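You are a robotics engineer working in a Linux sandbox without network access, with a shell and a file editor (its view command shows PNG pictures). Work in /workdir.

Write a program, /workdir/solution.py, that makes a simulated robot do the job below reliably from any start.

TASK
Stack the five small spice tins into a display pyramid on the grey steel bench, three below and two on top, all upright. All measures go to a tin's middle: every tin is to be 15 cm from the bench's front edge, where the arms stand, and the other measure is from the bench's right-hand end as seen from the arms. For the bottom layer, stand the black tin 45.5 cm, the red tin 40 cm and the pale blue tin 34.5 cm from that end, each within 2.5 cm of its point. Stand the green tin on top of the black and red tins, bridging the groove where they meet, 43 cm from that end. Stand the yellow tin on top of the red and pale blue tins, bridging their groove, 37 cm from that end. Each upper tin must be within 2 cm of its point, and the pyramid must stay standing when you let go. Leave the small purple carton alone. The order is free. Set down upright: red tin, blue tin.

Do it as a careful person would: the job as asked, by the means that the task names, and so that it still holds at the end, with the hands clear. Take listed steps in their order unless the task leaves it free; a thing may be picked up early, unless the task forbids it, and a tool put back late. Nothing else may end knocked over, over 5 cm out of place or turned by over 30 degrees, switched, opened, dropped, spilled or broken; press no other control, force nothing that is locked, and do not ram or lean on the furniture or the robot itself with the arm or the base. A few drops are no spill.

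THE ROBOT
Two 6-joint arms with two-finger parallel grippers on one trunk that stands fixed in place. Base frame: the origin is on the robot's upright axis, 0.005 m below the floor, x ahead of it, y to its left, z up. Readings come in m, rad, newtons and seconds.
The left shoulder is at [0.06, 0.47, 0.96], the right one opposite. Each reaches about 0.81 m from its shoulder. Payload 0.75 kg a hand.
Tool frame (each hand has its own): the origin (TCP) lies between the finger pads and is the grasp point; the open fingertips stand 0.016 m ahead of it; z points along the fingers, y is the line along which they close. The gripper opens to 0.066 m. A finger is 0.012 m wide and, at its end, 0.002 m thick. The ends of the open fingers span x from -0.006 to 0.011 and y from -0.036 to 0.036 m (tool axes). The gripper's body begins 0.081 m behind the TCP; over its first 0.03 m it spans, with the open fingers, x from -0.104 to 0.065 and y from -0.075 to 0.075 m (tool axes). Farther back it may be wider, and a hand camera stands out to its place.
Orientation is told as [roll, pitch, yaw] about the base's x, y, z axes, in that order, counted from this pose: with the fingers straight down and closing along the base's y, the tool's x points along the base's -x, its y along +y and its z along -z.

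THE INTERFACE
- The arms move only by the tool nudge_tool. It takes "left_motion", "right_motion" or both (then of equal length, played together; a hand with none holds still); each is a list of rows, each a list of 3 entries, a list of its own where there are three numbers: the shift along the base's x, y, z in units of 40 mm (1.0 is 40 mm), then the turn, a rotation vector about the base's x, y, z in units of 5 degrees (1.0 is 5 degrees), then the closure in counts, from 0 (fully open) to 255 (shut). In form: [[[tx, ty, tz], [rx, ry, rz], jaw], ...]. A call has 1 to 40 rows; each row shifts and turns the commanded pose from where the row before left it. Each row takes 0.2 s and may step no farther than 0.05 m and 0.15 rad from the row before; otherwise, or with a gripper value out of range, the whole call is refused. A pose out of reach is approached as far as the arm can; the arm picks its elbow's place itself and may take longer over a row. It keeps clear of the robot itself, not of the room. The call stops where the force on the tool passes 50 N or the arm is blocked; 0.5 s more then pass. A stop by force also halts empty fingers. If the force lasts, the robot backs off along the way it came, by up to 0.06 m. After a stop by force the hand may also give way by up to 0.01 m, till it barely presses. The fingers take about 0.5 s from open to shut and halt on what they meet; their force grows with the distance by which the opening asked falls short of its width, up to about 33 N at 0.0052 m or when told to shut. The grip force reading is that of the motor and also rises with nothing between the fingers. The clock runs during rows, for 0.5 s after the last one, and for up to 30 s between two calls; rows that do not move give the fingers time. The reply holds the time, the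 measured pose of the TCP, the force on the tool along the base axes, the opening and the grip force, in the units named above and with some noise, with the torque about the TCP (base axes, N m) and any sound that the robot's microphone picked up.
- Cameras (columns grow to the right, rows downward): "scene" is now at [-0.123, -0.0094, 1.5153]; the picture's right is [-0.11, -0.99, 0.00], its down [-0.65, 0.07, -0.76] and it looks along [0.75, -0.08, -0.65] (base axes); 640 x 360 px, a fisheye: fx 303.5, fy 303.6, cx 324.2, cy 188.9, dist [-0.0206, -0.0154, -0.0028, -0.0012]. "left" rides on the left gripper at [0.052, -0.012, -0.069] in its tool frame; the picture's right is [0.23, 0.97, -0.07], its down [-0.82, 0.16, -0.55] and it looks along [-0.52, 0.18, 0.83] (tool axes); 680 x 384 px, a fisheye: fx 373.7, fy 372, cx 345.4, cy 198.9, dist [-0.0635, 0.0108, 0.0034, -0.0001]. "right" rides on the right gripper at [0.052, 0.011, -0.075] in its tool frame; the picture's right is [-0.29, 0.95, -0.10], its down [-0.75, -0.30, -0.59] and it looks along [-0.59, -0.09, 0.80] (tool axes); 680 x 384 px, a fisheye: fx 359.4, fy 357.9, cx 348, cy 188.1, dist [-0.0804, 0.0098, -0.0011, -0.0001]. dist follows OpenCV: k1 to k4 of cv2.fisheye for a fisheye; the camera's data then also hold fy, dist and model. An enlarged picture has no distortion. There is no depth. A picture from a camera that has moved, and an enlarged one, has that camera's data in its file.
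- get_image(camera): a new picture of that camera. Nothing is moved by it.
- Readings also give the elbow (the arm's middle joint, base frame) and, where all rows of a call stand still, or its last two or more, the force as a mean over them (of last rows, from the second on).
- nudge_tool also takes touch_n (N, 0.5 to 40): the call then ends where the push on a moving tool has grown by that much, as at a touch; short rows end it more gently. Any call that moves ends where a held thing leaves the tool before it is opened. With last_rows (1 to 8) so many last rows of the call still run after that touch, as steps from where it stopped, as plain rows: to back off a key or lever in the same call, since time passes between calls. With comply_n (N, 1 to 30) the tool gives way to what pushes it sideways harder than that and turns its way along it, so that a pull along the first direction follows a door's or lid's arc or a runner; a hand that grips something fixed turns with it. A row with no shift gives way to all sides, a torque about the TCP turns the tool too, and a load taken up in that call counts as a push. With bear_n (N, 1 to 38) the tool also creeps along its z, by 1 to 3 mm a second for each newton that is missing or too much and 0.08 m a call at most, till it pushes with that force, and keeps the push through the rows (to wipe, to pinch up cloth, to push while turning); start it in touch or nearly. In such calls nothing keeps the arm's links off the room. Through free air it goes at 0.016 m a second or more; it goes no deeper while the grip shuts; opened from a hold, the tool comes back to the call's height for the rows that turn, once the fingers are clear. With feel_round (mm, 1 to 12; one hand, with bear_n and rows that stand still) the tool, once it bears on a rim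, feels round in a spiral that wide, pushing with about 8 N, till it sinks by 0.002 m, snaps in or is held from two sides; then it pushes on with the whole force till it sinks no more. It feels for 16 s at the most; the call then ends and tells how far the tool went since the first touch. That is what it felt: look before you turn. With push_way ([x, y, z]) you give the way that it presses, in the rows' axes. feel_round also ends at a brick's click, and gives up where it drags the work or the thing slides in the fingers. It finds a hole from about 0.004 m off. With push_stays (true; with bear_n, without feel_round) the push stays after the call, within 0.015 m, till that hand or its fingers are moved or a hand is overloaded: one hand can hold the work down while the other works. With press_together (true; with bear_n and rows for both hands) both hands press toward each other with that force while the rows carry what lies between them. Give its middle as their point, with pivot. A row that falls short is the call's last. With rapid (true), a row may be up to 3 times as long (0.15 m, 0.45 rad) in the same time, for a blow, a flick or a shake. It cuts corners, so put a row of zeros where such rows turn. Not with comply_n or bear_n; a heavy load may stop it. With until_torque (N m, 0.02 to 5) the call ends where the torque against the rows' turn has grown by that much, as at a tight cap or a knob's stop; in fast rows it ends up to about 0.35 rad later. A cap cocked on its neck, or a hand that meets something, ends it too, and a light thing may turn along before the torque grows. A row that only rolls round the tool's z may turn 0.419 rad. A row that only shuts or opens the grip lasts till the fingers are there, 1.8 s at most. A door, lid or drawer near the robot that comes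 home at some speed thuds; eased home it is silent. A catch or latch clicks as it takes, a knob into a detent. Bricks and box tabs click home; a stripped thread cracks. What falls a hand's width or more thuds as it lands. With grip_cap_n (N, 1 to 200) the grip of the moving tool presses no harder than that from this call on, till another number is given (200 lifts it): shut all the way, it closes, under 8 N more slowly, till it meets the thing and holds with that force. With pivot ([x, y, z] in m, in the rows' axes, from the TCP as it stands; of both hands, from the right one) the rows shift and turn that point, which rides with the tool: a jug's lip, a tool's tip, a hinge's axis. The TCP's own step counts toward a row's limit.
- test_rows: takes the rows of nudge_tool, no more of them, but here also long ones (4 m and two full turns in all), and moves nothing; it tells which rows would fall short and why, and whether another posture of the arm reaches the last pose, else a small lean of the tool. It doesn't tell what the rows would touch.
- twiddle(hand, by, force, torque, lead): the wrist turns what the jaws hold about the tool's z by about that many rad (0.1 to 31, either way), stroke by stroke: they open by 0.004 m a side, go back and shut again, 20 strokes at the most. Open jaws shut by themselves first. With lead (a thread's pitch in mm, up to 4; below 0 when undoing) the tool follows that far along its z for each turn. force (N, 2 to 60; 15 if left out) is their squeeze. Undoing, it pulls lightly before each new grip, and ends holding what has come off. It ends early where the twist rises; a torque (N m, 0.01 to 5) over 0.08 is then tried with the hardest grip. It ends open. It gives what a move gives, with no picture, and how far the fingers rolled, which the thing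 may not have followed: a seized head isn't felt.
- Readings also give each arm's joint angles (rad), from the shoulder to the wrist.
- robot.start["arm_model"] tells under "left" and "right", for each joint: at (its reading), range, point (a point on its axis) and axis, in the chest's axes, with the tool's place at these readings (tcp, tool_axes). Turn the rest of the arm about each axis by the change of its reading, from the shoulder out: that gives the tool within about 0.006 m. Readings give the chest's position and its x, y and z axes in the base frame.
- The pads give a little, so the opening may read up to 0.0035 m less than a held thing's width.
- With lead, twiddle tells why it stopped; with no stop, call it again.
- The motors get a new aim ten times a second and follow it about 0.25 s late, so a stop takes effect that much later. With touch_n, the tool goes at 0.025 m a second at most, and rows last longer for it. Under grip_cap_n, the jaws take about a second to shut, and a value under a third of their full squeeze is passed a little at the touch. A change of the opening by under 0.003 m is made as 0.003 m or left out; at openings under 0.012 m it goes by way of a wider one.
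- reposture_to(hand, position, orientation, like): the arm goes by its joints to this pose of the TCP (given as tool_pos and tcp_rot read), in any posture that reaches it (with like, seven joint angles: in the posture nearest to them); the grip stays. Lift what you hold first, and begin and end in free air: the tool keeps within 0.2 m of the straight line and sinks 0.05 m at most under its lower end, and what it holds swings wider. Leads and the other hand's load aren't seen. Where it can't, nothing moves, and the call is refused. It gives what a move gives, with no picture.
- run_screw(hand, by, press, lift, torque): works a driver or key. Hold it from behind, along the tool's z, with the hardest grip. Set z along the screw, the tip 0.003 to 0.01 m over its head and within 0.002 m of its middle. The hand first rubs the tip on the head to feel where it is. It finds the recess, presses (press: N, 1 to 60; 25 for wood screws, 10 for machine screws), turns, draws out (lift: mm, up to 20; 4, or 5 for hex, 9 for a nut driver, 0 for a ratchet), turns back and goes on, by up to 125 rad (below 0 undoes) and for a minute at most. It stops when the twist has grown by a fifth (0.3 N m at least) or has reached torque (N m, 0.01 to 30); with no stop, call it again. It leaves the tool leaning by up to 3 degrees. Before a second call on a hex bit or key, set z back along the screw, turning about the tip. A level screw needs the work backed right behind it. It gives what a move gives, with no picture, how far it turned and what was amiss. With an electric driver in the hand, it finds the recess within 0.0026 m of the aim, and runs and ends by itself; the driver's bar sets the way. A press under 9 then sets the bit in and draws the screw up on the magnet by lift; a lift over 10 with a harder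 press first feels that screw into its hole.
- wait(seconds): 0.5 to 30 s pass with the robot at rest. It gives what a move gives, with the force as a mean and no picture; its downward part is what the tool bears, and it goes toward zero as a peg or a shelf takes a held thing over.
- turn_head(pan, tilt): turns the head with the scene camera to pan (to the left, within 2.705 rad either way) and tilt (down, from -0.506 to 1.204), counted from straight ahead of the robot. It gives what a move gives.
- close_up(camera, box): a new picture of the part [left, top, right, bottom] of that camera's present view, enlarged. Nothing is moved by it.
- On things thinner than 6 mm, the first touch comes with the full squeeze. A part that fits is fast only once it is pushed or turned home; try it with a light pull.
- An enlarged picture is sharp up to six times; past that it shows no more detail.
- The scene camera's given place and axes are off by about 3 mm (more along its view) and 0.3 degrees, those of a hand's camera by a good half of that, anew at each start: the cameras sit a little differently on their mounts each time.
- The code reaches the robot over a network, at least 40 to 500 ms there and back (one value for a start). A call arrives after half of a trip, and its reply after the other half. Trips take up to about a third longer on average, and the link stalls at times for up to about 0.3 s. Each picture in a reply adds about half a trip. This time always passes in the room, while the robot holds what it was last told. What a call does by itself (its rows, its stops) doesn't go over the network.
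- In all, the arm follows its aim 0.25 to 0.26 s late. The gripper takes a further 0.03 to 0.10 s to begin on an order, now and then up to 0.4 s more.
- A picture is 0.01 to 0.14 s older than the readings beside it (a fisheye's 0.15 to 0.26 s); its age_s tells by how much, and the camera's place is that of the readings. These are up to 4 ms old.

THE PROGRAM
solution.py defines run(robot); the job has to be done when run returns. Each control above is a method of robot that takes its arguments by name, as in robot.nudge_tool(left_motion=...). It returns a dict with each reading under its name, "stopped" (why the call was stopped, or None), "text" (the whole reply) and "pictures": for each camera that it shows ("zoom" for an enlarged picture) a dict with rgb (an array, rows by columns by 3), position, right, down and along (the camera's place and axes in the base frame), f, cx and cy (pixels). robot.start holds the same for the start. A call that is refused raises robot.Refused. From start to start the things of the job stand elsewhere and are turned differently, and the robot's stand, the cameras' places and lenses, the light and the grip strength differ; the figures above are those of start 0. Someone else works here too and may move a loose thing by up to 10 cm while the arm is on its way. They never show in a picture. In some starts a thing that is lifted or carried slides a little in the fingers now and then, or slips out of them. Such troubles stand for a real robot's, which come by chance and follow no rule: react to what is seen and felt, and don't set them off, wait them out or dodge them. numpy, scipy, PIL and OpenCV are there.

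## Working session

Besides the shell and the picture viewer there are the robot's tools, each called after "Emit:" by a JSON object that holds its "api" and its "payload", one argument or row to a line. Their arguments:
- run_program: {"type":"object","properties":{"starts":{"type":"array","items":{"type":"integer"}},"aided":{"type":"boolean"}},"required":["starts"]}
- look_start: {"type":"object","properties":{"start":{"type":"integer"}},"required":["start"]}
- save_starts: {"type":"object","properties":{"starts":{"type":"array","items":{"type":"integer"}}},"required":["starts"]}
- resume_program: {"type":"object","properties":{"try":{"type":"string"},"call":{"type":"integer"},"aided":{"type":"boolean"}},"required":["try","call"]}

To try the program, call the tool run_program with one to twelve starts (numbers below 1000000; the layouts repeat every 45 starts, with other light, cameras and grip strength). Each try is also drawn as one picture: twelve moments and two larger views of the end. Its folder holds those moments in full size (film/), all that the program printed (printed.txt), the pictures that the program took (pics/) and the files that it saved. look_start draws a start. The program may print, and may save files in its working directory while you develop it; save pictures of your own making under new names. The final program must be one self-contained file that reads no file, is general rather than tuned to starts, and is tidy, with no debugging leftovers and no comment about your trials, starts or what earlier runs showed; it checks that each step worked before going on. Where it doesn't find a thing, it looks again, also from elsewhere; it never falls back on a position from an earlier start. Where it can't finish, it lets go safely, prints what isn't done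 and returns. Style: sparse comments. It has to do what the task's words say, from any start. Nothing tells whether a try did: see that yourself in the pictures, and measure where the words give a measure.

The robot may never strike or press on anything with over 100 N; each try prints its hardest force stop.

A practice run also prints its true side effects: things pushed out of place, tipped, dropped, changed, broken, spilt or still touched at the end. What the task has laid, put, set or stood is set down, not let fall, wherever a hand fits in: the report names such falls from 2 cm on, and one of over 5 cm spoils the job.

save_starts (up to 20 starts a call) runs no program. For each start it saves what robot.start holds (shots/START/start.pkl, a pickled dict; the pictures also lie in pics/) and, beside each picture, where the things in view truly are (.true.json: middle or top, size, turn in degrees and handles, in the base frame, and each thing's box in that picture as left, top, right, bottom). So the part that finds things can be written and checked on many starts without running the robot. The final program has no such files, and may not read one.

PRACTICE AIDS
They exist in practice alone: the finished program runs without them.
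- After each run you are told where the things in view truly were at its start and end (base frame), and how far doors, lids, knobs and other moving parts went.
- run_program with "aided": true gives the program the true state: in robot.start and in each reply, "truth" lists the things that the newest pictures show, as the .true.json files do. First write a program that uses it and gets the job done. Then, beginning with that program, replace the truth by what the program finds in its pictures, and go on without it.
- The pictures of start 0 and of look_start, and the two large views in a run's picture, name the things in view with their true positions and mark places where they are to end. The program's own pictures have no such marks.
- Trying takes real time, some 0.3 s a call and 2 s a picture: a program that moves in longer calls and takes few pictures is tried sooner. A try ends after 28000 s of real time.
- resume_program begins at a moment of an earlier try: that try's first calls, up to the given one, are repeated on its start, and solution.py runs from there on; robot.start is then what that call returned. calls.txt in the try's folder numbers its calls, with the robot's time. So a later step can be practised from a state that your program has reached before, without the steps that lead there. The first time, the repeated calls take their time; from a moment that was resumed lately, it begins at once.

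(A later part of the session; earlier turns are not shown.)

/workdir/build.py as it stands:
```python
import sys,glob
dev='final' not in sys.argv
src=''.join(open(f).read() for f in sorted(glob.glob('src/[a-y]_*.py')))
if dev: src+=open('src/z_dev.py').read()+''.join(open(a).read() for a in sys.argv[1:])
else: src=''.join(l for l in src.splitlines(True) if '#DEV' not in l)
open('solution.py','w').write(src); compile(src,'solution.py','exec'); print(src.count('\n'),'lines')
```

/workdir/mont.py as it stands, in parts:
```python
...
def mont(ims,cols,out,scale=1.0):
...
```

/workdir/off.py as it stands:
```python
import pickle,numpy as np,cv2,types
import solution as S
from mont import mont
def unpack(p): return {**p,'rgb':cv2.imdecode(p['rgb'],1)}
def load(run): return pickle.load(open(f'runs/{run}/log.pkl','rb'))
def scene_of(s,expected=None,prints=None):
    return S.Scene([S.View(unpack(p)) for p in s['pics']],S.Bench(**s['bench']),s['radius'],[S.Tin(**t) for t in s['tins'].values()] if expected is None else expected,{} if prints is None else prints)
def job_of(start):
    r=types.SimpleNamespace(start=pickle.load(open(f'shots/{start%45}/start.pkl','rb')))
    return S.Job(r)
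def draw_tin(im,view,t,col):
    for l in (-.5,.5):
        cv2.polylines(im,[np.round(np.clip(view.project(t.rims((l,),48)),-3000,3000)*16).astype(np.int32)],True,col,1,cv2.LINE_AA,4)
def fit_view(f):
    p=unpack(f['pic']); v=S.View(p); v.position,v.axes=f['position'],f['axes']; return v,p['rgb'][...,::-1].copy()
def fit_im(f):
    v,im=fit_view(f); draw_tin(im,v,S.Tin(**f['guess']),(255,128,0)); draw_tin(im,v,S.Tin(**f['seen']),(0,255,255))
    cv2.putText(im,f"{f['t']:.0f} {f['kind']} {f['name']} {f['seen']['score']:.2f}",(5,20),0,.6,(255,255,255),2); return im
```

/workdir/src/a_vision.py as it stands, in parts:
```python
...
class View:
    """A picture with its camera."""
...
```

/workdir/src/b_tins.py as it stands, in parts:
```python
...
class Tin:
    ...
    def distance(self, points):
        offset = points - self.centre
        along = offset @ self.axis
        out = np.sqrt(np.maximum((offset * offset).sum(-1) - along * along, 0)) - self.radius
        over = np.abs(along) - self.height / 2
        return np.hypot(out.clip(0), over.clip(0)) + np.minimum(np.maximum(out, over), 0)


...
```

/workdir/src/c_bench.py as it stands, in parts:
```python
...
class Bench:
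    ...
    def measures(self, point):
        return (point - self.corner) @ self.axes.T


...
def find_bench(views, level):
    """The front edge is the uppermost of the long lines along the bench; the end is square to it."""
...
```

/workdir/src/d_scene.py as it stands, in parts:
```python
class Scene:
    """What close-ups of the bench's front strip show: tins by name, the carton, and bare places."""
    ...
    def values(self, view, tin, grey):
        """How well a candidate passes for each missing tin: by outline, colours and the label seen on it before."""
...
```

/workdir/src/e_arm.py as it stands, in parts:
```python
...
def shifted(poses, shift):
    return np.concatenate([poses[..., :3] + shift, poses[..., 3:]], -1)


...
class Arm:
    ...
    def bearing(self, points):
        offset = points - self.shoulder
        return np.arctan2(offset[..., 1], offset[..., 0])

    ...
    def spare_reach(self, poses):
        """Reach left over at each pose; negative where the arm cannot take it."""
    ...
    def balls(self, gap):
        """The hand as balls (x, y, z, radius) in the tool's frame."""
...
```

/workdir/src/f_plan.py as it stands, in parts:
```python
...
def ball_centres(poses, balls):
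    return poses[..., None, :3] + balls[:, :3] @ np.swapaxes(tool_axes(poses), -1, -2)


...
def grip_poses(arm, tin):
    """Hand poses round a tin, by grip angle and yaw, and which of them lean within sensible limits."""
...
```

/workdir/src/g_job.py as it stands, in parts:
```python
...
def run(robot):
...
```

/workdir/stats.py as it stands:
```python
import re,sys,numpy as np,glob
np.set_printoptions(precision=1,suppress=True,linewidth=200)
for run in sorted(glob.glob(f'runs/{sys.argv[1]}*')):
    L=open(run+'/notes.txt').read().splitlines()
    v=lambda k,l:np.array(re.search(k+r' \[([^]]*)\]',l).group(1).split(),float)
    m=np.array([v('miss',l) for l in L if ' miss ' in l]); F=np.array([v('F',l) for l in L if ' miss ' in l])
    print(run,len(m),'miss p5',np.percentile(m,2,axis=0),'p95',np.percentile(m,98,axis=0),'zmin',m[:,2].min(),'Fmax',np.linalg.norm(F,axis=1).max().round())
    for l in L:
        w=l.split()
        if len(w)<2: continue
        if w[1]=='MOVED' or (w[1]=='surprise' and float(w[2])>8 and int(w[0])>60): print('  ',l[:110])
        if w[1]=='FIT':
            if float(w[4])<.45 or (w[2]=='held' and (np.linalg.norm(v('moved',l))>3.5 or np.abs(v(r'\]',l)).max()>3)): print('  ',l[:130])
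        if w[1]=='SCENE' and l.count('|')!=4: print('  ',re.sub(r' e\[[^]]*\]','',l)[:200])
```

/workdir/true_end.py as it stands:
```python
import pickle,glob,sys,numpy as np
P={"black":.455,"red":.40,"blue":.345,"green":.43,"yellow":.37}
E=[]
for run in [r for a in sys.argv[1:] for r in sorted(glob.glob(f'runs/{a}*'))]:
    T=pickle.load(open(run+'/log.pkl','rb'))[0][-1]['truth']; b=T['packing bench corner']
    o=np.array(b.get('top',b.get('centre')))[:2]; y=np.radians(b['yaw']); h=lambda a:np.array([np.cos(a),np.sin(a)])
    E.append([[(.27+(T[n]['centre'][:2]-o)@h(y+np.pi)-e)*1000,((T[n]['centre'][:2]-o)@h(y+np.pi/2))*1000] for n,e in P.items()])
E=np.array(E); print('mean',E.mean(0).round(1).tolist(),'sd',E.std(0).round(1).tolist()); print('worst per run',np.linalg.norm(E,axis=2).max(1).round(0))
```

```bash
cd /workdir && python3 true_end.py 027; python3 true_end.py 017 018 021 027; python3 stats.py 027 | cut -c1-170 | head -30
```

```text
mean [[4.1, 2.9], [6.3, -0.1], [5.8, 2.9], [3.5, 3.4], [8.2, 2.7]] sd [[1.9, 1.6], [1.5, 1.8], [1.2, 1.5], [2.7, 0.4], [2.4, 1.8]]
worst per run [12.  7.  8. 10.]
mean [[1.9, 2.1], [2.9, 1.4], [2.9, 2.0], [1.2, 2.5], [5.3, 1.9]] sd [[3.6, 1.9], [3.1, 2.0], [2.8, 1.6], [3.4, 1.8], [3.4, 1.8]]
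worst per run [ 6. 11. 12.  3.  8.  6.  6.  4.  8.  5.  3.  4.  7.  6.  7.  5.  7.  8.
  3.  5.  9.  3. 10.  6.  5.  7.  7.  5. 14.  4.  4.  3. 12.  7.  8. 10.]
runs/027_start10 137 miss p5 [-3.4 -4.  -7.6] p95 [ 1.7  5.9 11.1] zmin -8.3 Fmax 34.0
   88 FIT held black 0.43 moved [ 1.8  0.4 -2.4] [-0.9  2.1  0. ] vs truth [-1.7  3.7 -2.4]
runs/027_start29 129 miss p5 [-3.9 -5.6 -8.5] p95 [ 2.8  5.9 12.7] zmin -12.3 Fmax 38.0
runs/027_start7 118 miss p5 [-3.5 -5.2 -7.9] p95 [2.3 6.3 8.7] zmin -10.1 Fmax 32.0
runs/027_start75948 205 miss p5 [-3.4 -5.5 -7.8] p95 [ 2.9  5.6 13.5] zmin -8.5 Fmax 36.0
   349 FIT held green 0.63 moved [ -0.4  -0.5 -39.2] [-0.1 -0.3  0. ] vs truth [-6.3  3.7  2. ]
   499 FIT held yellow 0.63 moved [ -5.1   1.1 -32.5] [ 0.2 -0.6 -0. ] vs truth [-5.5  4.1  1.9]
```

```bash
cd /workdir && python3 build.py final && awk 'length>120' solution.py | wc -l && grep -cE "truth|DEV|open\(|pickle|note\(|trace\(" solution.py; md5sum solution.py && cp solution.py final_candidate3.py && rm -rf src_028 && cp -r src src_028
```

```text
1415 lines
0
0
c9c7791ba0168b0efa6ebe1c128c6c46  solution.py
```

Emit:
{"api": "run_program", "payload": {
  "starts": [401234,452790,503318,554871,606449,657903,708562,759117,810683,861246,912805,963378]
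}}

```text
start 401234: the program ran to its end; ended at 424 s after 239 calls; force stops 0; side effects: none; picture: runs/028_start401234/film.png
truly, at the start (base frame, m): pepper tin middle [0.467, 0.13, 0.923], turned 87.0 degrees; packing bench corner top [0.515, -0.34, 0.894], turned -93.0 degrees; chilli powder tin middle [0.435, -0.002, 0.923], turned -93.0 degrees; aniseed tin middle [0.457, -0.245, 0.923], turned -166.0 degrees; bay leaf tin middle [0.597, 0.111, 0.923], turned 89.0 degrees; pine nut tin middle [0.522, 0.2, 0.923], turned 163.0 degrees; yeast carton middle [0.509, 0.348, 0.923], turned -65.0 degrees
truly, at the end (base frame, m): pepper tin middle [0.527, -0.145, 0.923], turned 32.0 degrees; packing bench corner top [0.515, -0.34, 0.894], turned -93.0 degrees; chilli powder tin middle [0.527, -0.2, 0.923], turned -85.0 degrees; aniseed tin middle [0.523, -0.258, 0.923], turned -130.0 degrees; bay leaf tin middle [0.525, -0.17, 0.982], turned 57.0 degrees; pine nut tin middle [0.524, -0.229, 0.982], turned 171.0 degrees
The pyramid stands. Off their points by: black 2 mm, red 3 mm, blue 1 mm, green 3 mm, yellow 4 mm

start 452790: the program ran to its end; ended at 565 s after 304 calls; force stops 0; side effects: none; picture: runs/028_start452790/film.png
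truly, at the start (base frame, m): pepper tin middle [0.527, 0.108, 0.934], turned -83.0 degrees; packing bench corner top [0.657, -0.383, 0.905], turned -83.0 degrees; chilli powder tin middle [0.533, 0.026, 0.934], turned -13.0 degrees; aniseed tin middle [0.573, -0.269, 0.934], turned -83.0 degrees; bay leaf tin middle [0.616, 0.097, 0.934], turned 5.0 degrees; pine nut tin middle [0.568, 0.226, 0.934], turned -66.0 degrees; yeast carton middle [0.504, 0.364, 0.935], turned -65.0 degrees
truly, at the end (base frame, m): pepper tin middle [0.638, -0.194, 0.934], turned -108.0 degrees; packing bench corner top [0.657, -0.383, 0.905], turned -83.0 degrees; chilli powder tin middle [0.643, -0.246, 0.934], turned 16.0 degrees; aniseed tin middle [0.649, -0.302, 0.934], turned -29.0 degrees; bay leaf tin middle [0.641, -0.219, 0.994], turned -25.0 degrees; pine nut tin middle [0.648, -0.273, 0.994], turned -51.0 degrees
Trouble: the red tin is not where it was
The pyramid stands. Off their points by: black 2 mm, red 3 mm, blue 2 mm, green 2 mm, yellow 6 mm

start 503318: the program ran to its end; ended at 368 s after 204 calls; force stops 0; side effects: none; picture: runs/028_start503318/film.png
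truly, at the start (base frame, m): pepper tin middle [0.482, 0.0, 0.928], turned -92.0 degrees; packing bench corner top [0.543, -0.289, 0.898], turned -92.0 degrees; chilli powder tin middle [0.452, -0.105, 0.928], turned -170.0 degrees; aniseed tin middle [0.458, -0.31, 0.928], turned -176.0 degrees; bay leaf tin middle [0.58, -0.008, 0.928], turned -173.0 degrees; pine nut tin middle [0.506, 0.072, 0.928], turned -101.0 degrees; yeast carton middle [0.5, 0.268, 0.927], turned -65.0 degrees; walnut middle [0.725, 0.49, 0.922], turned -83.0 degrees; walnut middle [0.723, 0.44, 0.92], turned 175.0 degrees; walnut middle [0.727, 0.539, 0.92], turned 178.0 degrees; pea pod middle [0.699, 0.319, 0.913], turned -89.0 degrees; walnut middle [0.728, 0.59, 0.921], turned 12.0 degrees; pea pod middle [0.726, 0.318, 0.913], turned -99.0 degrees; walnut middle [0.767, 0.438, 0.922], turned -85.0 degrees; walnut middle [0.768, 0.488, 0.92], turned -178.0 degrees; walnut middle [0.77, 0.538, 0.921], turned 13.0 degrees
truly, at the end (base frame, m): pepper tin middle [0.551, -0.099, 0.928], turned -52.0 degrees; packing bench corner top [0.543, -0.289, 0.898], turned -92.0 degrees; chilli powder tin middle [0.552, -0.154, 0.928], turned -141.0 degrees; aniseed tin middle [0.549, -0.21, 0.928], turned -104.0 degrees; bay leaf tin middle [0.553, -0.125, 0.989], turned 170.0 degrees; pine nut tin middle [0.552, -0.184, 0.989], turned -82.0 degrees; broccoli rabe bunch middle [0.061, -1.073, 1.041], turned -72.0 degrees
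Trouble: the blue tin has slid too far for a safe grip
The pyramid stands. Off their points by: black 1 mm, red 3 mm, blue 1 mm, green 2 mm, yellow 3 mm

start 554871: the program ran to its end; ended at 397 s after 234 calls; force stops 0; side effects: none; picture: runs/028_start554871/film.png
truly, at the start (base frame, m): pepper tin middle [0.464, 0.11, 0.932], turned -172.0 degrees; packing bench corner top [0.522, -0.282, 0.903], turned -91.0 degrees; chilli powder tin middle [0.426, 0.005, 0.932], turned -91.0 degrees; aniseed tin middle [0.437, -0.191, 0.932], turned -17.0 degrees; bay leaf tin middle [0.535, 0.104, 0.932], turned -3.0 degrees; pine nut tin middle [0.499, 0.204, 0.932], turned -91.0 degrees; orange half middle [0.699, 0.725, 0.932], turned 124.0 degrees; walnut middle [0.691, 0.6, 0.926], turned 13.0 degrees; yeast carton middle [0.471, 0.356, 0.934], turned -142.0 degrees; walnut middle [0.69, 0.55, 0.926], turned 180.0 degrees; orange half middle [0.702, 0.808, 0.932], turned 116.0 degrees; walnut middle [0.689, 0.5, 0.928], turned -82.0 degrees; orange half middle [0.697, 0.877, 0.932], turned 115.0 degrees; walnut middle [0.734, 0.599, 0.926], turned 13.0 degrees; plum middle [0.696, -0.26, 0.938], turned -58.0 degrees; walnut middle [0.733, 0.549, 0.926], turned 14.0 degrees
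truly, at the end (base frame, m): pepper tin middle [0.526, -0.1, 0.932], turned 171.0 degrees; packing bench corner top [0.522, -0.282, 0.903], turned -91.0 degrees; chilli powder tin middle [0.524, -0.154, 0.932], turned -79.0 degrees; aniseed tin middle [0.523, -0.206, 0.932], turned 16.0 degrees; bay leaf tin middle [0.524, -0.124, 0.991], turned -23.0 degrees; pine nut tin middle [0.521, -0.182, 0.991], turned -90.0 degrees
The pyramid stands. Off their points by: black 2 mm, red 0 mm, blue 3 mm, green 1 mm, yellow 4 mm

start 606449: the program ran to its end; ended at 391 s after 219 calls; force stops 0; side effects: none; picture: runs/028_start606449/film.png
truly, at the start (base frame, m): pepper tin middle [0.46, 0.165, 0.92], turned -89.0 degrees; packing bench corner top [0.535, -0.185, 0.891], turned -89.0 degrees; chilli powder tin middle [0.473, 0.102, 0.92], turned -93.0 degrees; aniseed tin middle [0.468, -0.211, 0.92], turned -172.0 degrees; bay leaf tin middle [0.587, 0.174, 0.92], turned -15.0 degrees; pine nut tin middle [0.507, 0.295, 0.92], turned -88.0 degrees; yeast carton middle [0.475, 0.44, 0.92], turned -144.0 degrees; pea pod middle [0.645, 0.314, 0.906], turned -90.0 degrees; pea pod middle [0.671, 0.315, 0.906], turned -80.0 degrees
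truly, at the end (base frame, m): pepper tin middle [0.537, 0.003, 0.92], turned -67.0 degrees; packing bench corner top [0.535, -0.185, 0.891], turned -89.0 degrees; chilli powder tin middle [0.536, -0.052, 0.92], turned -75.0 degrees; aniseed tin middle [0.536, -0.104, 0.92], turned -138.0 degrees; bay leaf tin middle [0.539, -0.023, 0.979], turned 29.0 degrees; pine nut tin middle [0.535, -0.079, 0.979], turned -99.0 degrees; broccoli rabe bunch middle [0.09, -0.99, 1.034], turned -69.0 degrees; broccoli rabe bunch middle [0.104, -1.019, 0.969], turned 116.0 degrees; broccoli rabe bunch middle [-0.05, -0.961, 1.049], turned -82.0 degrees; yeast carton middle [0.475, 0.44, 0.92], turned -144.0 degrees; broccoli rabe bunch middle [-0.076, -0.977, 0.977], turned 66.0 degrees
The pyramid stands. Off their points by: black 3 mm, red 2 mm, blue 3 mm, green 4 mm, yellow 4 mm

start 657903: the program ran to its end; ended at 500 s after 281 calls; force stops 0; side effects: none; picture: runs/028_start657903/film.png
truly, at the start (base frame, m): pepper tin middle [0.468, 0.143, 0.921], turned 16.0 degrees; chilli powder tin middle [0.459, 0.026, 0.921], turned -88.0 degrees; aniseed tin middle [0.488, -0.258, 0.921], turned 102.0 degrees; bay leaf tin middle [0.607, 0.145, 0.921], turned -68.0 degrees; pine nut tin middle [0.524, 0.227, 0.921], turned -88.0 degrees; yeast carton middle [0.503, 0.365, 0.922], turned -84.0 degrees
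truly, at the end (base frame, m): pepper tin middle [0.565, -0.108, 0.921], turned -6.0 degrees; packing bench corner top [0.568, -0.301, 0.891], turned -88.0 degrees; chilli powder tin middle [0.566, -0.165, 0.921], turned -59.0 degrees; aniseed tin middle [0.568, -0.218, 0.921], turned 152.0 degrees; bay leaf tin middle [0.567, -0.134, 0.982], turned -106.0 degrees; pine nut tin middle [0.567, -0.194, 0.982], turned -86.0 degrees; broccoli rabe bunch middle [0.133, -1.112, 1.034], turned -69.0 degrees
The pyramid stands. Off their points by: black 1 mm, red 1 mm, blue 2 mm, green 0 mm, yellow 2 mm

start 708562: the program ran to its end; ended at 792 s after 405 calls; force stops 0; side effects: none; picture: runs/028_start708562/film.png
truly, at the start (base frame, m): pepper tin middle [0.439, 0.051, 0.937], turned 86.0 degrees; packing bench corner top [0.538, -0.217, 0.906], turned -84.0 degrees; chilli powder tin middle [0.426, -0.051, 0.937], turned 98.0 degrees; aniseed tin middle [0.48, -0.366, 0.937], turned -161.0 degrees; bay leaf tin middle [0.548, 0.057, 0.937], turned -84.0 degrees; pine nut tin middle [0.456, 0.128, 0.937], turned 175.0 degrees; yeast carton middle [0.443, 0.285, 0.936], turned -69.0 degrees; plum middle [0.708, -0.174, 0.941], turned -51.0 degrees; plum middle [0.715, -0.247, 0.94], turned -47.0 degrees; ink pad middle [0.688, -0.03, 0.914], turned 6.0 degrees
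truly, at the end (base frame, m): pepper tin middle [0.518, -0.032, 0.937], turned 73.0 degrees; packing bench corner top [0.538, -0.217, 0.906], turned -84.0 degrees; chilli powder tin middle [0.524, -0.085, 0.937], turned 124.0 degrees; aniseed tin middle [0.529, -0.143, 0.937], turned -100.0 degrees; bay leaf tin middle [0.52, -0.061, 0.999], turned 118.0 degrees; pine nut tin middle [0.528, -0.113, 0.999], turned -141.0 degrees; orange half middle [0.586, 0.789, 0.935], turned 132.0 degrees; broccoli rabe bunch middle [0.173, -1.062, 1.049], turned -64.0 degrees; walnut middle [0.595, 0.679, 0.929], turned 20.0 degrees; walnut middle [0.601, 0.629, 0.929], turned -173.0 degrees; broccoli rabe bunch middle [0.19, -1.09, 0.984], turned 121.0 degrees; orange half middle [0.577, 0.872, 0.935], turned 124.0 degrees; broccoli rabe bunch middle [0.03, -1.046, 1.064], turned -77.0 degrees; walnut middle [0.606, 0.579, 0.93], turned -74.0 degrees; walnut middle [0.638, 0.683, 0.929], turned 21.0 degrees; broccoli rabe bunch middle [0.006, -1.065, 0.992], turned 71.0 degrees
Trouble: left arm: the tin has left the fingers
The pyramid stands. Off their points by: black 3 mm, red 4 mm, blue 2 mm, green 1 mm, yellow 7 mm

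start 759117: the program ran to its end; ended at 359 s after 214 calls; force stops 0; side effects: none; picture: runs/028_start759117/film.png
truly, at the start (base frame, m): pepper tin middle [0.46, 0.089, 0.927], turned -93.0 degrees; packing bench corner top [0.503, -0.396, 0.897], turned -93.0 degrees; chilli powder tin middle [0.468, -0.017, 0.927], turned -74.0 degrees; aniseed tin middle [0.439, -0.29, 0.927], turned -93.0 degrees; bay leaf tin middle [0.573, 0.056, 0.927], turned -103.0 degrees; pine nut tin middle [0.513, 0.222, 0.927], turned -92.0 degrees; yeast carton middle [0.502, 0.342, 0.927], turned -137.0 degrees; ink pad middle [0.682, -0.236, 0.905], turned -3.0 degrees; pea pod middle [0.668, 0.103, 0.913], turned -96.0 degrees
truly, at the end (base frame, m): pepper tin middle [0.516, -0.206, 0.927], turned -142.0 degrees; packing bench corner top [0.503, -0.396, 0.897], turned -93.0 degrees; chilli powder tin middle [0.513, -0.261, 0.927], turned -77.0 degrees; aniseed tin middle [0.512, -0.317, 0.927], turned -43.0 degrees; bay leaf tin middle [0.512, -0.232, 0.986], turned -105.0 degrees; pine nut tin middle [0.512, -0.291, 0.986], turned -158.0 degrees
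The pyramid stands. Off their points by: black 3 mm, red 3 mm, blue 4 mm, green 3 mm, yellow 3 mm

start 810683: the program ran to its end; ended at 474 s after 253 calls; force stops 0; side effects: none; picture: runs/028_start810683/film.png
truly, at the start (base frame, m): pepper tin middle [0.45, 0.106, 0.935], turned -96.0 degrees; packing bench corner top [0.476, -0.307, 0.904], turned -96.0 degrees; chilli powder tin middle [0.452, -0.028, 0.935], turned -173.0 degrees; aniseed tin middle [0.417, -0.307, 0.935], turned -11.0 degrees; bay leaf tin middle [0.556, 0.07, 0.935], turned -101.0 degrees; pine nut tin middle [0.507, 0.258, 0.935], turned 179.0 degrees; yeast carton middle [0.502, 0.358, 0.935], turned -144.0 degrees; ink pad middle [0.663, -0.156, 0.913], turned -6.0 degrees; plum middle [0.668, -0.316, 0.939], turned -65.0 degrees; pea pod middle [0.666, 0.183, 0.92], turned -99.0 degrees
truly, at the end (base frame, m): pepper tin middle [0.498, -0.125, 0.935], turned -114.0 degrees; packing bench corner top [0.476, -0.307, 0.904], turned -96.0 degrees; chilli powder tin middle [0.493, -0.175, 0.935], turned -152.0 degrees; aniseed tin middle [0.486, -0.231, 0.935], turned 23.0 degrees; bay leaf tin middle [0.495, -0.151, 0.997], turned -112.0 degrees; pine nut tin middle [0.491, -0.204, 0.997], turned -142.0 degrees
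Trouble: the green tin is not where it was
The pyramid stands. Off their points by: black 3 mm, red 7 mm, blue 5 mm, green 2 mm, yellow 7 mm

start 861246: the program ran to its end; ended at 647 s after 357 calls; force stops 0; side effects: none; picture: runs/028_start861246/film.png
truly, at the start (base frame, m): pepper tin middle [0.475, 0.089, 0.93], turned -85.0 degrees; packing bench corner top [0.584, -0.334, 0.899], turned -85.0 degrees; chilli powder tin middle [0.453, -0.003, 0.93], turned -85.0 degrees; aniseed tin middle [0.515, -0.358, 0.93], turned 83.0 degrees; bay leaf tin middle [0.552, 0.118, 0.93], turned 97.0 degrees; pine nut tin middle [0.525, 0.188, 0.93], turned -8.0 degrees; yeast carton middle [0.463, 0.351, 0.929], turned -132.0 degrees; pea pod middle [0.659, 0.182, 0.914], turned -88.0 degrees
truly, at the end (base frame, m): pepper tin middle [0.564, -0.151, 0.93], turned -28.0 degrees; packing bench corner top [0.584, -0.334, 0.899], turned -85.0 degrees; chilli powder tin middle [0.573, -0.207, 0.93], turned -33.0 degrees; aniseed tin middle [0.577, -0.261, 0.93], turned 154.0 degrees; bay leaf tin middle [0.572, -0.173, 0.992], turned 102.0 degrees; pine nut tin middle [0.574, -0.233, 0.992], turned -12.0 degrees; orange half middle [0.617, 0.69, 0.927], turned 128.0 degrees; orange half middle [0.614, 0.773, 0.927], turned 120.0 degrees; yeast carton middle [0.463, 0.351, 0.929], turned -132.0 degrees
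Trouble: right arm: the tin has left the fingers
Trouble: the red tin has slid too far for a safe grip
The pyramid stands. Off their points by: black 3 mm, red 2 mm, blue 1 mm, green 5 mm, yellow 4 mm

start 912805: the program ran to its end; ended at 266 s after 150 calls; force stops 0; side effects: none; picture: runs/028_start912805/film.png
truly, at the start (base frame, m): pepper tin middle [0.531, 0.039, 0.936], turned -98.0 degrees; packing bench corner top [0.539, -0.311, 0.907], turned -97.0 degrees; chilli powder tin middle [0.486, -0.087, 0.936], turned 66.0 degrees; aniseed tin middle [0.478, -0.378, 0.936], turned -96.0 degrees; bay leaf tin middle [0.615, -0.01, 0.936], turned -97.0 degrees; pine nut tin middle [0.574, 0.149, 0.936], turned 6.0 degrees; yeast carton middle [0.565, 0.233, 0.937], turned -88.0 degrees; walnut middle [0.774, 0.452, 0.931], turned -86.0 degrees; walnut middle [0.769, 0.403, 0.929], turned 171.0 degrees; walnut middle [0.778, 0.502, 0.929], turned 175.0 degrees; walnut middle [0.784, 0.552, 0.93], turned 8.0 degrees; pea pod middle [0.748, 0.281, 0.922], turned -94.0 degrees
truly, at the end (base frame, m): pepper tin middle [0.562, -0.124, 0.936], turned -50.0 degrees; packing bench corner top [0.539, -0.311, 0.907], turned -97.0 degrees; chilli powder tin middle [0.558, -0.178, 0.936], turned 105.0 degrees; aniseed tin middle [0.551, -0.232, 0.936], turned -43.0 degrees; bay leaf tin middle [0.563, -0.15, 0.995], turned -103.0 degrees; pine nut tin middle [0.65, 0.176, 0.936], turned 8.0 degrees; broccoli rabe bunch middle [-0.011, -1.049, 1.05], turned -77.0 degrees
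Trouble: the yellow tin is not where it was
Not done: these tins are not in their places: yellow

start 963378: the program ran to its end; ended at 369 s after 219 calls; force stops 0; side effects: none; picture: runs/028_start963378/film.png
truly, at the start (base frame, m): pepper tin middle [0.481, -0.004, 0.924], turned -87.0 degrees; packing bench corner top [0.563, -0.225, 0.895], turned -87.0 degrees; chilli powder tin middle [0.456, -0.095, 0.924], turned -87.0 degrees; aniseed tin middle [0.514, -0.307, 0.924], turned -169.0 degrees; bay leaf tin middle [0.59, 0.022, 0.924], turned -87.0 degrees; pine nut tin middle [0.507, 0.143, 0.924], turned -78.0 degrees; yeast carton middle [0.487, 0.267, 0.925], turned -74.0 degrees; plum middle [0.741, -0.282, 0.928], turned -57.0 degrees; plum middle [0.746, -0.209, 0.929], turned -61.0 degrees; plum middle [0.738, -0.356, 0.927], turned -59.0 degrees
truly, at the end (base frame, m): pepper tin middle [0.554, -0.034, 0.924], turned -12.0 degrees; packing bench corner top [0.563, -0.225, 0.895], turned -87.0 degrees; chilli powder tin middle [0.559, -0.09, 0.924], turned -65.0 degrees; aniseed tin middle [0.563, -0.143, 0.924], turned -117.0 degrees; bay leaf tin middle [0.555, -0.06, 0.982], turned -54.0 degrees; pine nut tin middle [0.559, -0.117, 0.982], turned -53.0 degrees; broccoli rabe bunch middle [0.148, -1.046, 1.038], turned -67.0 degrees; broccoli rabe bunch middle [0.162, -1.075, 0.973], turned 118.0 degrees; broccoli rabe bunch middle [0.006, -1.022, 1.053], turned -80.0 degrees; broccoli rabe bunch middle [-0.019, -1.039, 0.981], turned 68.0 degrees; walnut middle [0.616, 0.639, 0.918], turned 43.0 degrees
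The pyramid stands. Off their points by: black 2 mm, red 3 mm, blue 5 mm, green 0 mm, yellow 5 mm
```

```bash
cd /workdir && export OMP_NUM_THREADS=1 && cat > t_un.py <<'EOF'
from fake import *
import json,os
def unaided(run,level):
    Z=sorted(int(f.split('_')[0]) for f in os.listdir(f'runs/{run}/pics') if f.endswith('zoom.png'))
    def pic(n):
        p=json.load(open(f'runs/{run}/pics/{n:03d}_zoom.json')); p['rgb']=cv2.imread(f'runs/{run}/pics/{n:03d}_zoom.png')[...,::-1]; return S.View(p)
    job=job_of(int(run.split('start')[1]))
    job.bench=S.find_bench([pic(n) for n in Z[:3]],level)
    job.radius=float(np.median([t.radius for t in S.Scene([pic(n) for n in Z[3:7]],job.bench,.023,[],{},.0008).tins.values()]))
    job.scene=S.Scene([pic(n) for n in Z[-4:]],job.bench,job.radius,[],{})
    return job,Z
if __name__=='__main__':
    job,Z=unaided('028_start912805',.907); T=job.scene.tins; c=job.scene.carton
    print({n:(job.bench.measures(t.centre)*1000).round().tolist() for n,t in T.items()},T['yellow'].centre,c.centre,c.centre[2]+c.height/2-.907)
    a=job.arms[0]; p,m=S.grip_poses(a,T['yellow']); p=p[m]; B=a.balls(.066)
    sp=np.minimum(a.spare_reach(p),a.spare_reach(S.shifted(p,.045*S.UP))); g=c.distance(S.ball_centres(p,B))-B[:,3]
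    for k in np.argsort(-np.minimum(sp,g.min(1)))[:8]: print(np.degrees([p[k,3]-a.bearing(p[k,:3]),p[k,4]]).round(),'spare',round(sp[k]*1000),round(float(a.spare_reach(p[k]))*1000),'gap',round(g[k].min()*1000),'ball',g[k].argmin())
    v=job.scene.views[2]; im=cv2.imread(f'runs/028_start912805/pics/{Z[-2]:03d}_zoom.png'); draw_tin(im,v,c,(0,255,255))
    v=job.scene.views[3]; im2=cv2.imread(f'runs/028_start912805/pics/{Z[-1]:03d}_zoom.png'); draw_tin(im2,v,c,(0,255,255)); mont([im2,im],2,'v/carton.png')
EOF
python3 t_un.py; python3 - <<'EOF'
import json,glob,numpy as np
R=[]
for f in glob.glob('/workdir/shots/*/pics/000_scene.true.json'):
    d=json.load(open(f)); d=d if isinstance(d,list) else d.get('things',d)
    for t in d:
        if t['name']=='yeast carton': R.append(t['size'])
R=np.array(R); print(len(R),R.min(0),R.mean(0),R.max(0))
EOF
```

```text
{'yellow': [757.0, 200.0], 'green': [427.0, 152.0], 'red': [399.0, 151.0], 'blue': [345.0, 151.0], 'black': [453.0, 144.0]} [0.64626984 0.172769   0.93642927] [0.56947684 0.23460173 0.91395   ] 0.06499999999999972
[ 0. 30.] spare 9 23 gap 0 ball 0
[-20.  30.] spare 3 16 gap 0 ball 0
[-10.  30.] spare 8 21 gap 0 ball 0
[10. 30.] spare 8 21 gap -2 ball 27
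[-30.  30.] spare -5 8 gap 0 ball 0
[10. 35.] spare 24 38 gap -5 ball 27
[60. 65.] spare 3 10 gap -7 ball 27
[-30.  35.] spare 9 22 gap -7 ball 0
41 [0.063 0.033 0.057] [0.06582927 0.03490244 0.06002439] [0.068 0.036 0.062]
```

View /workdir/v/carton.png

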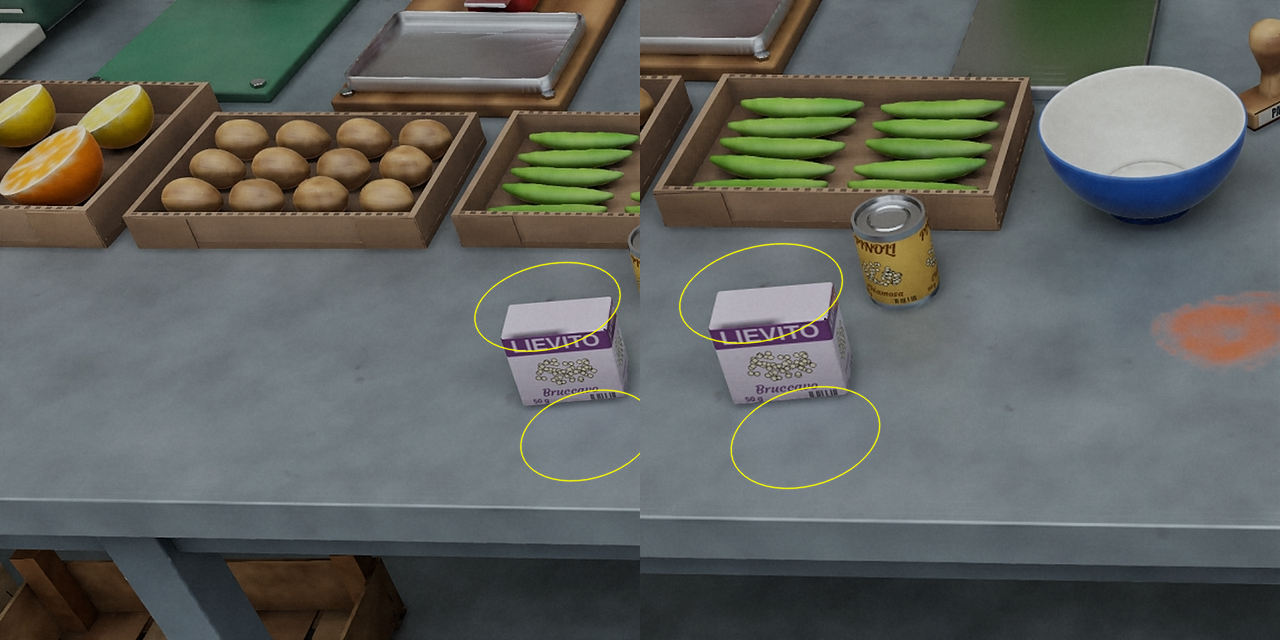

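```bash
cd /workdir && md5sum solution.py final_candidate3.py && wc -l src/* solution.py && cat src/f_plan.py
```

```text
c9c7791ba0168b0efa6ebe1c128c6c46  solution.py
c9c7791ba0168b0efa6ebe1c128c6c46  final_candidate3.py
   112 src/a_vision.py
   238 src/b_tins.py
    59 src/c_bench.py
   125 src/d_scene.py
   290 src/e_arm.py
   227 src/f_plan.py
   377 src/g_job.py
    63 src/z_dev.py
  1415 solution.py
  2906 total


# ---------------------------------------------------------------- planning

GRIP_ABOVE_MIDDLE = 0.009
FINGER_LIFT = 0.045  # takes the fingertips from a grip to above the lid
GRIP_ANGLES = np.radians(np.arange(-180, 180, 5))  # of the fingers against the way from a tin's lid to its foot
YAW_OFFSETS = np.radians(np.arange(-90, 91, 10))


@dataclass
class Transfer:
    name: str
    arm: Arm
    target: Tin
    pick: np.ndarray
    put: np.ndarray
    cost: float

    def passes(self, tin):
        return clearance(np.array([self.pick, self.put]), self.arm.balls(FULL_GAP), [tin]).min() > 0.025


def ball_centres(poses, balls):
    return poses[..., None, :3] + balls[:, :3] @ np.swapaxes(tool_axes(poses), -1, -2)


def clearance(poses, balls, obstacles):
    centres = ball_centres(poses, balls)
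    gaps = [(thing.distance(centres) - balls[:, 3]).min(-1) for thing in obstacles]
    return np.min(gaps + [np.ones(poses.shape[:-1])], axis=0)


def grip_poses(arm, tin):
    """Hand poses round a tin, by grip angle and yaw, and which of them lean within sensible limits."""
    if tin.lying:
        point, least = tin.centre + GRIP_ABOVE_MIDDLE * tin.axis + 0.004 * UP, -50
        yaws = arm.nearest_yaw(point, np.arctan2(tin.axis[1], tin.axis[0]) + np.array([0, np.pi]))
    else:
        point, least = tin.centre + GRIP_ABOVE_MIDDLE * UP, 10
        yaws = arm.bearing(point) + YAW_OFFSETS
    tilts = wrapped(GRIP_ANGLES[:, None] + np.arctan2(-heading(yaws) @ tin.axis, tin.axis[2]))
    poses = np.dstack([np.broadcast_to(point, tilts.shape + (3,)), np.broadcast_to(yaws, tilts.shape), tilts])
    return poses, (np.degrees(tilts) > least - 1) & (np.degrees(tilts) < 66)


class Planner:
    """Chooses the next transfer that brings a tin nearer to its target."""

    def __init__(self, scene, arms, margin, failed_poses, placed=()):
        self.scene, self.arms, self.margin = scene, arms, margin
        self.failed_poses, self.placed = failed_poses, placed
        self.known = {}

    def pose_costs(self, arm, poses, obstacles):
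        scene, balls = self.scene, arm.balls(FULL_GAP)
        lifted = shifted(poses, FINGER_LIFT * UP)
        spare = np.minimum(arm.spare_reach(poses), arm.spare_reach(lifted))
        costs = np.full(len(poses), np.inf)
        able = spare > self.margin / 2
        if able.any():
            near = [thing for thing in obstacles if thing.distance(poses[0, :3]) < 0.2]
            centres = ball_centres(poses[able], balls)
            heights = centres[..., 2] - balls[:, 3] - scene.bench.corner[2]
            gaps = np.minimum(clearance(np.array([poses[able], lifted[able]]), balls, near).min(0),
                              heights[:, balls[:, 2] < -0.02].min(-1))
            clutter = np.maximum(scene.room_at(centres) - balls[:, 3], heights - 0.04).min(-1)
            costs[able] = np.where(gaps > self.margin, ((0.022 - gaps).clip(0) / 0.006) ** 2, np.inf)
            costs[able] += ((0.01 - clutter).clip(0) / 0.01) ** 2
        for failed in self.failed_poses:
            costs += 2 * (np.linalg.norm((poses - failed) / [0.02, 0.02, 0.02, 0.3, 0.15], axis=1) < 1)
        return (costs + ((0.022 - spare).clip(0) / 0.008) ** 2 + ((np.abs(poses[:, 4]) - 0.4) / 0.35) ** 2
                + ((poses[:, 3] - arm.bearing(poses[:, :3])) / 0.9) ** 2)

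    def grips(self, arm, tin, without):
        """For each grip angle, the best hand pose round a tin and its cost (infinite where there is none)."""
        key = arm.side, tin.centre.tobytes(), tin.axis.tobytes(), without
            poses, sensible = grip_poses(arm, tin)
            costs = np.full(sensible.shape, np.inf)
            costs[sensible] = self.pose_costs(arm, poses[sensible], self.scene.obstacles(*without))
            best = np.arange(len(costs)), costs.argmin(1)
            self.known[key] = costs[best], poses[best]

    def direct(self, name, source, target, *ignored):
        options = []
        for arm in self.arms:
            pick_costs, picks = self.grips(arm, source, (name, *ignored))
            if np.isfinite(pick_costs).any():
                put_costs, puts = self.grips(arm, target, (name, *ignored))
                costs = pick_costs + put_costs
                best = np.argsort(costs)[:6]
                between = shifted(np.linspace(picks[best], puts[best], 10), FINGER_LIFT * UP)
                options += [Transfer(name, arm, target, picks[k], puts[k], costs[k])
                            for k in best[(arm.spare_reach(between) > -0.03).all(0)]]
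        return cheapest(options)

    def free_spots(self, name, pending=()):
        """Bare places clear of the pyramid and of pending transfers, at best where no tin hides another."""
        scene = self.scene
        others = scene.obstacles(name)
        taken = others + [scene.standing_at(from_end, FROM_FRONT) for from_end, _ in PYRAMID.values()]
        taken += [replace(tin, radius=0.06) for later in pending for tin in (scene.tins[later.name], later.target)]
        for from_end, from_front in product(np.arange(0.125, 1.0, 0.025), (0.055, 0.08, 0.11, 0.14)):
            spot = scene.standing_at(from_end, from_front)
            gap = min(thing.distance(spot.centre) for thing in taken) - spot.radius
            if (gap > 0.025 and scene.room_at(spot.centre) > 0.035 and spot.apart(scene.tins[name]) > 0.015
                    and all(later.passes(spot) for later in pending)):
                sight = unit((spot.centre - scene.views[0].position) * [1, 1, 0])
                hiding = any(thing.distance(spot.centre + way * 0.06 * sight) < 0.015
                             for thing in others for way in (-1, 1))
                yield spot, hiding + max(0.06 - gap, 0) / 0.03 + (max(0.11 - from_front, 0) / 0.045) ** 2

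    def relay(self, name, ways, *ignored):
        """The first half of the best of several moves by way of a stop, for a change of arm or of grip."""
        source, options = self.scene.tins[name], []
        for stop, target, cost in ways:
            first = self.direct(name, source, stop, *ignored)
            second = first and self.direct(name, stop, target, *ignored)
            if second:
                way = np.linalg.norm(stop.centre - source.centre) + np.linalg.norm(stop.centre - target.centre)
                options.append(replace(first, cost=first.cost + second.cost + cost + 3 * way + 4))
        return cheapest(options)

    def toward(self, name, target, *ignored):
        direct = self.direct(name, self.scene.tins[name], target, *ignored)
        if direct and direct.cost < 6:
            return direct
        ways = [(spot, target, cost) for spot, cost in self.free_spots(name)]
        return cheapest([direct, self.relay(name, ways, *ignored)])

    def aside(self, name, pending, *ignored):
        """Stand a tin on a free spot; a fallen one may first have to be laid down another way round."""
        source, options, ways = self.scene.tins[name], [], []
        for spot, cost in self.free_spots(name, pending):
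            cost += 10 * np.linalg.norm(spot.centre - source.centre)
            move = self.direct(name, source, spot, *ignored)
            if move:
                options.append(replace(move, cost=move.cost + cost))
            ways += [(Tin(spot.centre + (spot.radius - spot.height / 2) * UP, axis, spot.radius), spot, 2 * cost)
                     for axis in heading(np.arange(12) * np.pi / 6)]
        if options or source.upright:
            return cheapest(options)
        return self.relay(name, ways, *ignored)

    def next_transfer(self, name, target, movable, pending=()):
        """A step toward a target, or without one toward any free spot; the fewest tins in the way are moved first."""
        def move(*ignored):
            return self.toward(name, target, *ignored) if target else self.aside(name, pending, *ignored)

        def blocks(other):
            gap = 0.001 if other in self.placed else 0.012
            return tins[other].rests_on(tins[name]) or (target and tins[other].beside(target, gap))

        tins = self.scene.tins
        ends = [tins[name], target] if target else [tins[name]]
        gaps = {other: min(tin.distance(end.centre) for end in ends) for other, tin in tins.items() if other != name}
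        blocking = [other for other in gaps if blocks(other)]
        transfer = None if blocking else move()
        near = sorted((other for other in movable.difference(blocking) if gaps.get(other, 1) < 0.15),
                      key=lambda other: (other in self.placed, gaps[other]))
        if transfer or not movable.issuperset(blocking) or not move(*blocking, *near):
            return transfer
        tried, still_movable = [], movable if target else movable - {name}
        for group in (group for count in range(len(near) + 1) for group in combinations(near, count)):
            later = not any(smaller <= set(group) for smaller in tried) and move(*blocking, *group)
            if later:
                tried.append(set(group))
                for other in (*blocking, *group):
                    transfer = self.next_transfer(other, None, still_movable, (*pending, later))
                    if transfer:
                        return transfer
        return None


def cheapest(transfers):
    return min((t for t in transfers if t and np.isfinite(t.cost)), key=lambda t: t.cost, default=None)


def route(scene, arm, goal, obstacles):
    """Corners of a clear way to goal; a tin is kept low, where it lands on its foot if it slips out."""
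    def detours(a, b):
        across = unit(np.cross(UP, (b - a)[:3]))
        corners = [shifted(a + share * (b - a), side * across)
                   for share in (0.1, 0.5, 0.9) for side in (-0.1, -0.05, -0.025, 0.025, 0.05, 0.1) if arm.held]
        return [[]] + [[corner] for corner in corners if over_bench(corner)]

    def over_bench(pose):
        return 0.045 < scene.bench.measures(pose[:3])[1] < 0.2

    def cost(corners):
        steps = arm.reachable(steps_through([start, *corners], 0.02))
        lengths = np.linalg.norm(np.diff(steps[:, :3], axis=0) * [1, 1, 2], axis=1)
        risks = 1 + bool(arm.held) * (steps[1:, 2] - start[2]).clip(0) / 0.03
        awkward = (arm.spare_reach(steps) < 0).any()
        return lengths @ risks + awkward + 300 * max(needed - clearance(steps, balls, obstacles).min(), 0)

    start, balls = arm.pose, arm.balls(arm.gap())
    if arm.held:
        balls = np.vstack([balls, np.pad(arm.held.rims((-0.5, 0, 0.5), 16), ((0, 0), (0, 1)))])
    needed = min(0.025, clearance(np.array([start, goal]), balls, obstacles).min() - 0.002)
    ways = []
    for rise in (None, 0, 0.045, 0.075, 0.11):
        ends = [start.copy(), goal.copy()]
        if rise is not None:
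            ends[0][2] = ends[1][2] = max(start[2], goal[2]) + rise
        ways += [[ends[0], *detour, ends[1], goal] for detour in detours(*ends)]
    if arm.held and goal[2] > start[2] + 0.02:
        for distance, angle in product((0.08, 0.095, 0.11), np.radians(np.arange(105, 256, 15))):
            high = np.r_[goal[:3] + distance * heading(scene.bench.yaw + angle), (start + goal)[3:] / 2]
            low = np.r_[high[:2], start[2:]]
            if over_bench(low) and clearance(low, balls, obstacles) > needed and arm.spare_reach(low) > 0.01:
                ways += [[*detour, low, high, goal] for detour in detours(start, low)]
    return min(ways, key=cost)


def viewpoint(arm, tin, yaw, tilt, height=0.08):
    """A pose above and behind a tin from which the hand camera has all of it in view."""
    options = []
    for lean in np.arange(min(tilt, 0.5), 1.0, 0.05):
        pose = np.array([*(tin.centre + height * UP), yaw, lean])
        camera = tool_axes(pose) @ arm.camera
        back = (height + camera[2]) * np.tan(min(lean + 0.42, 1.15)) + camera @ heading(yaw)
        options.append(shifted(pose, -back * heading(yaw)))
    options = np.array(options)
    return arm.reachable(options[np.minimum(arm.spare_reach(options), 0).argmax()])
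```

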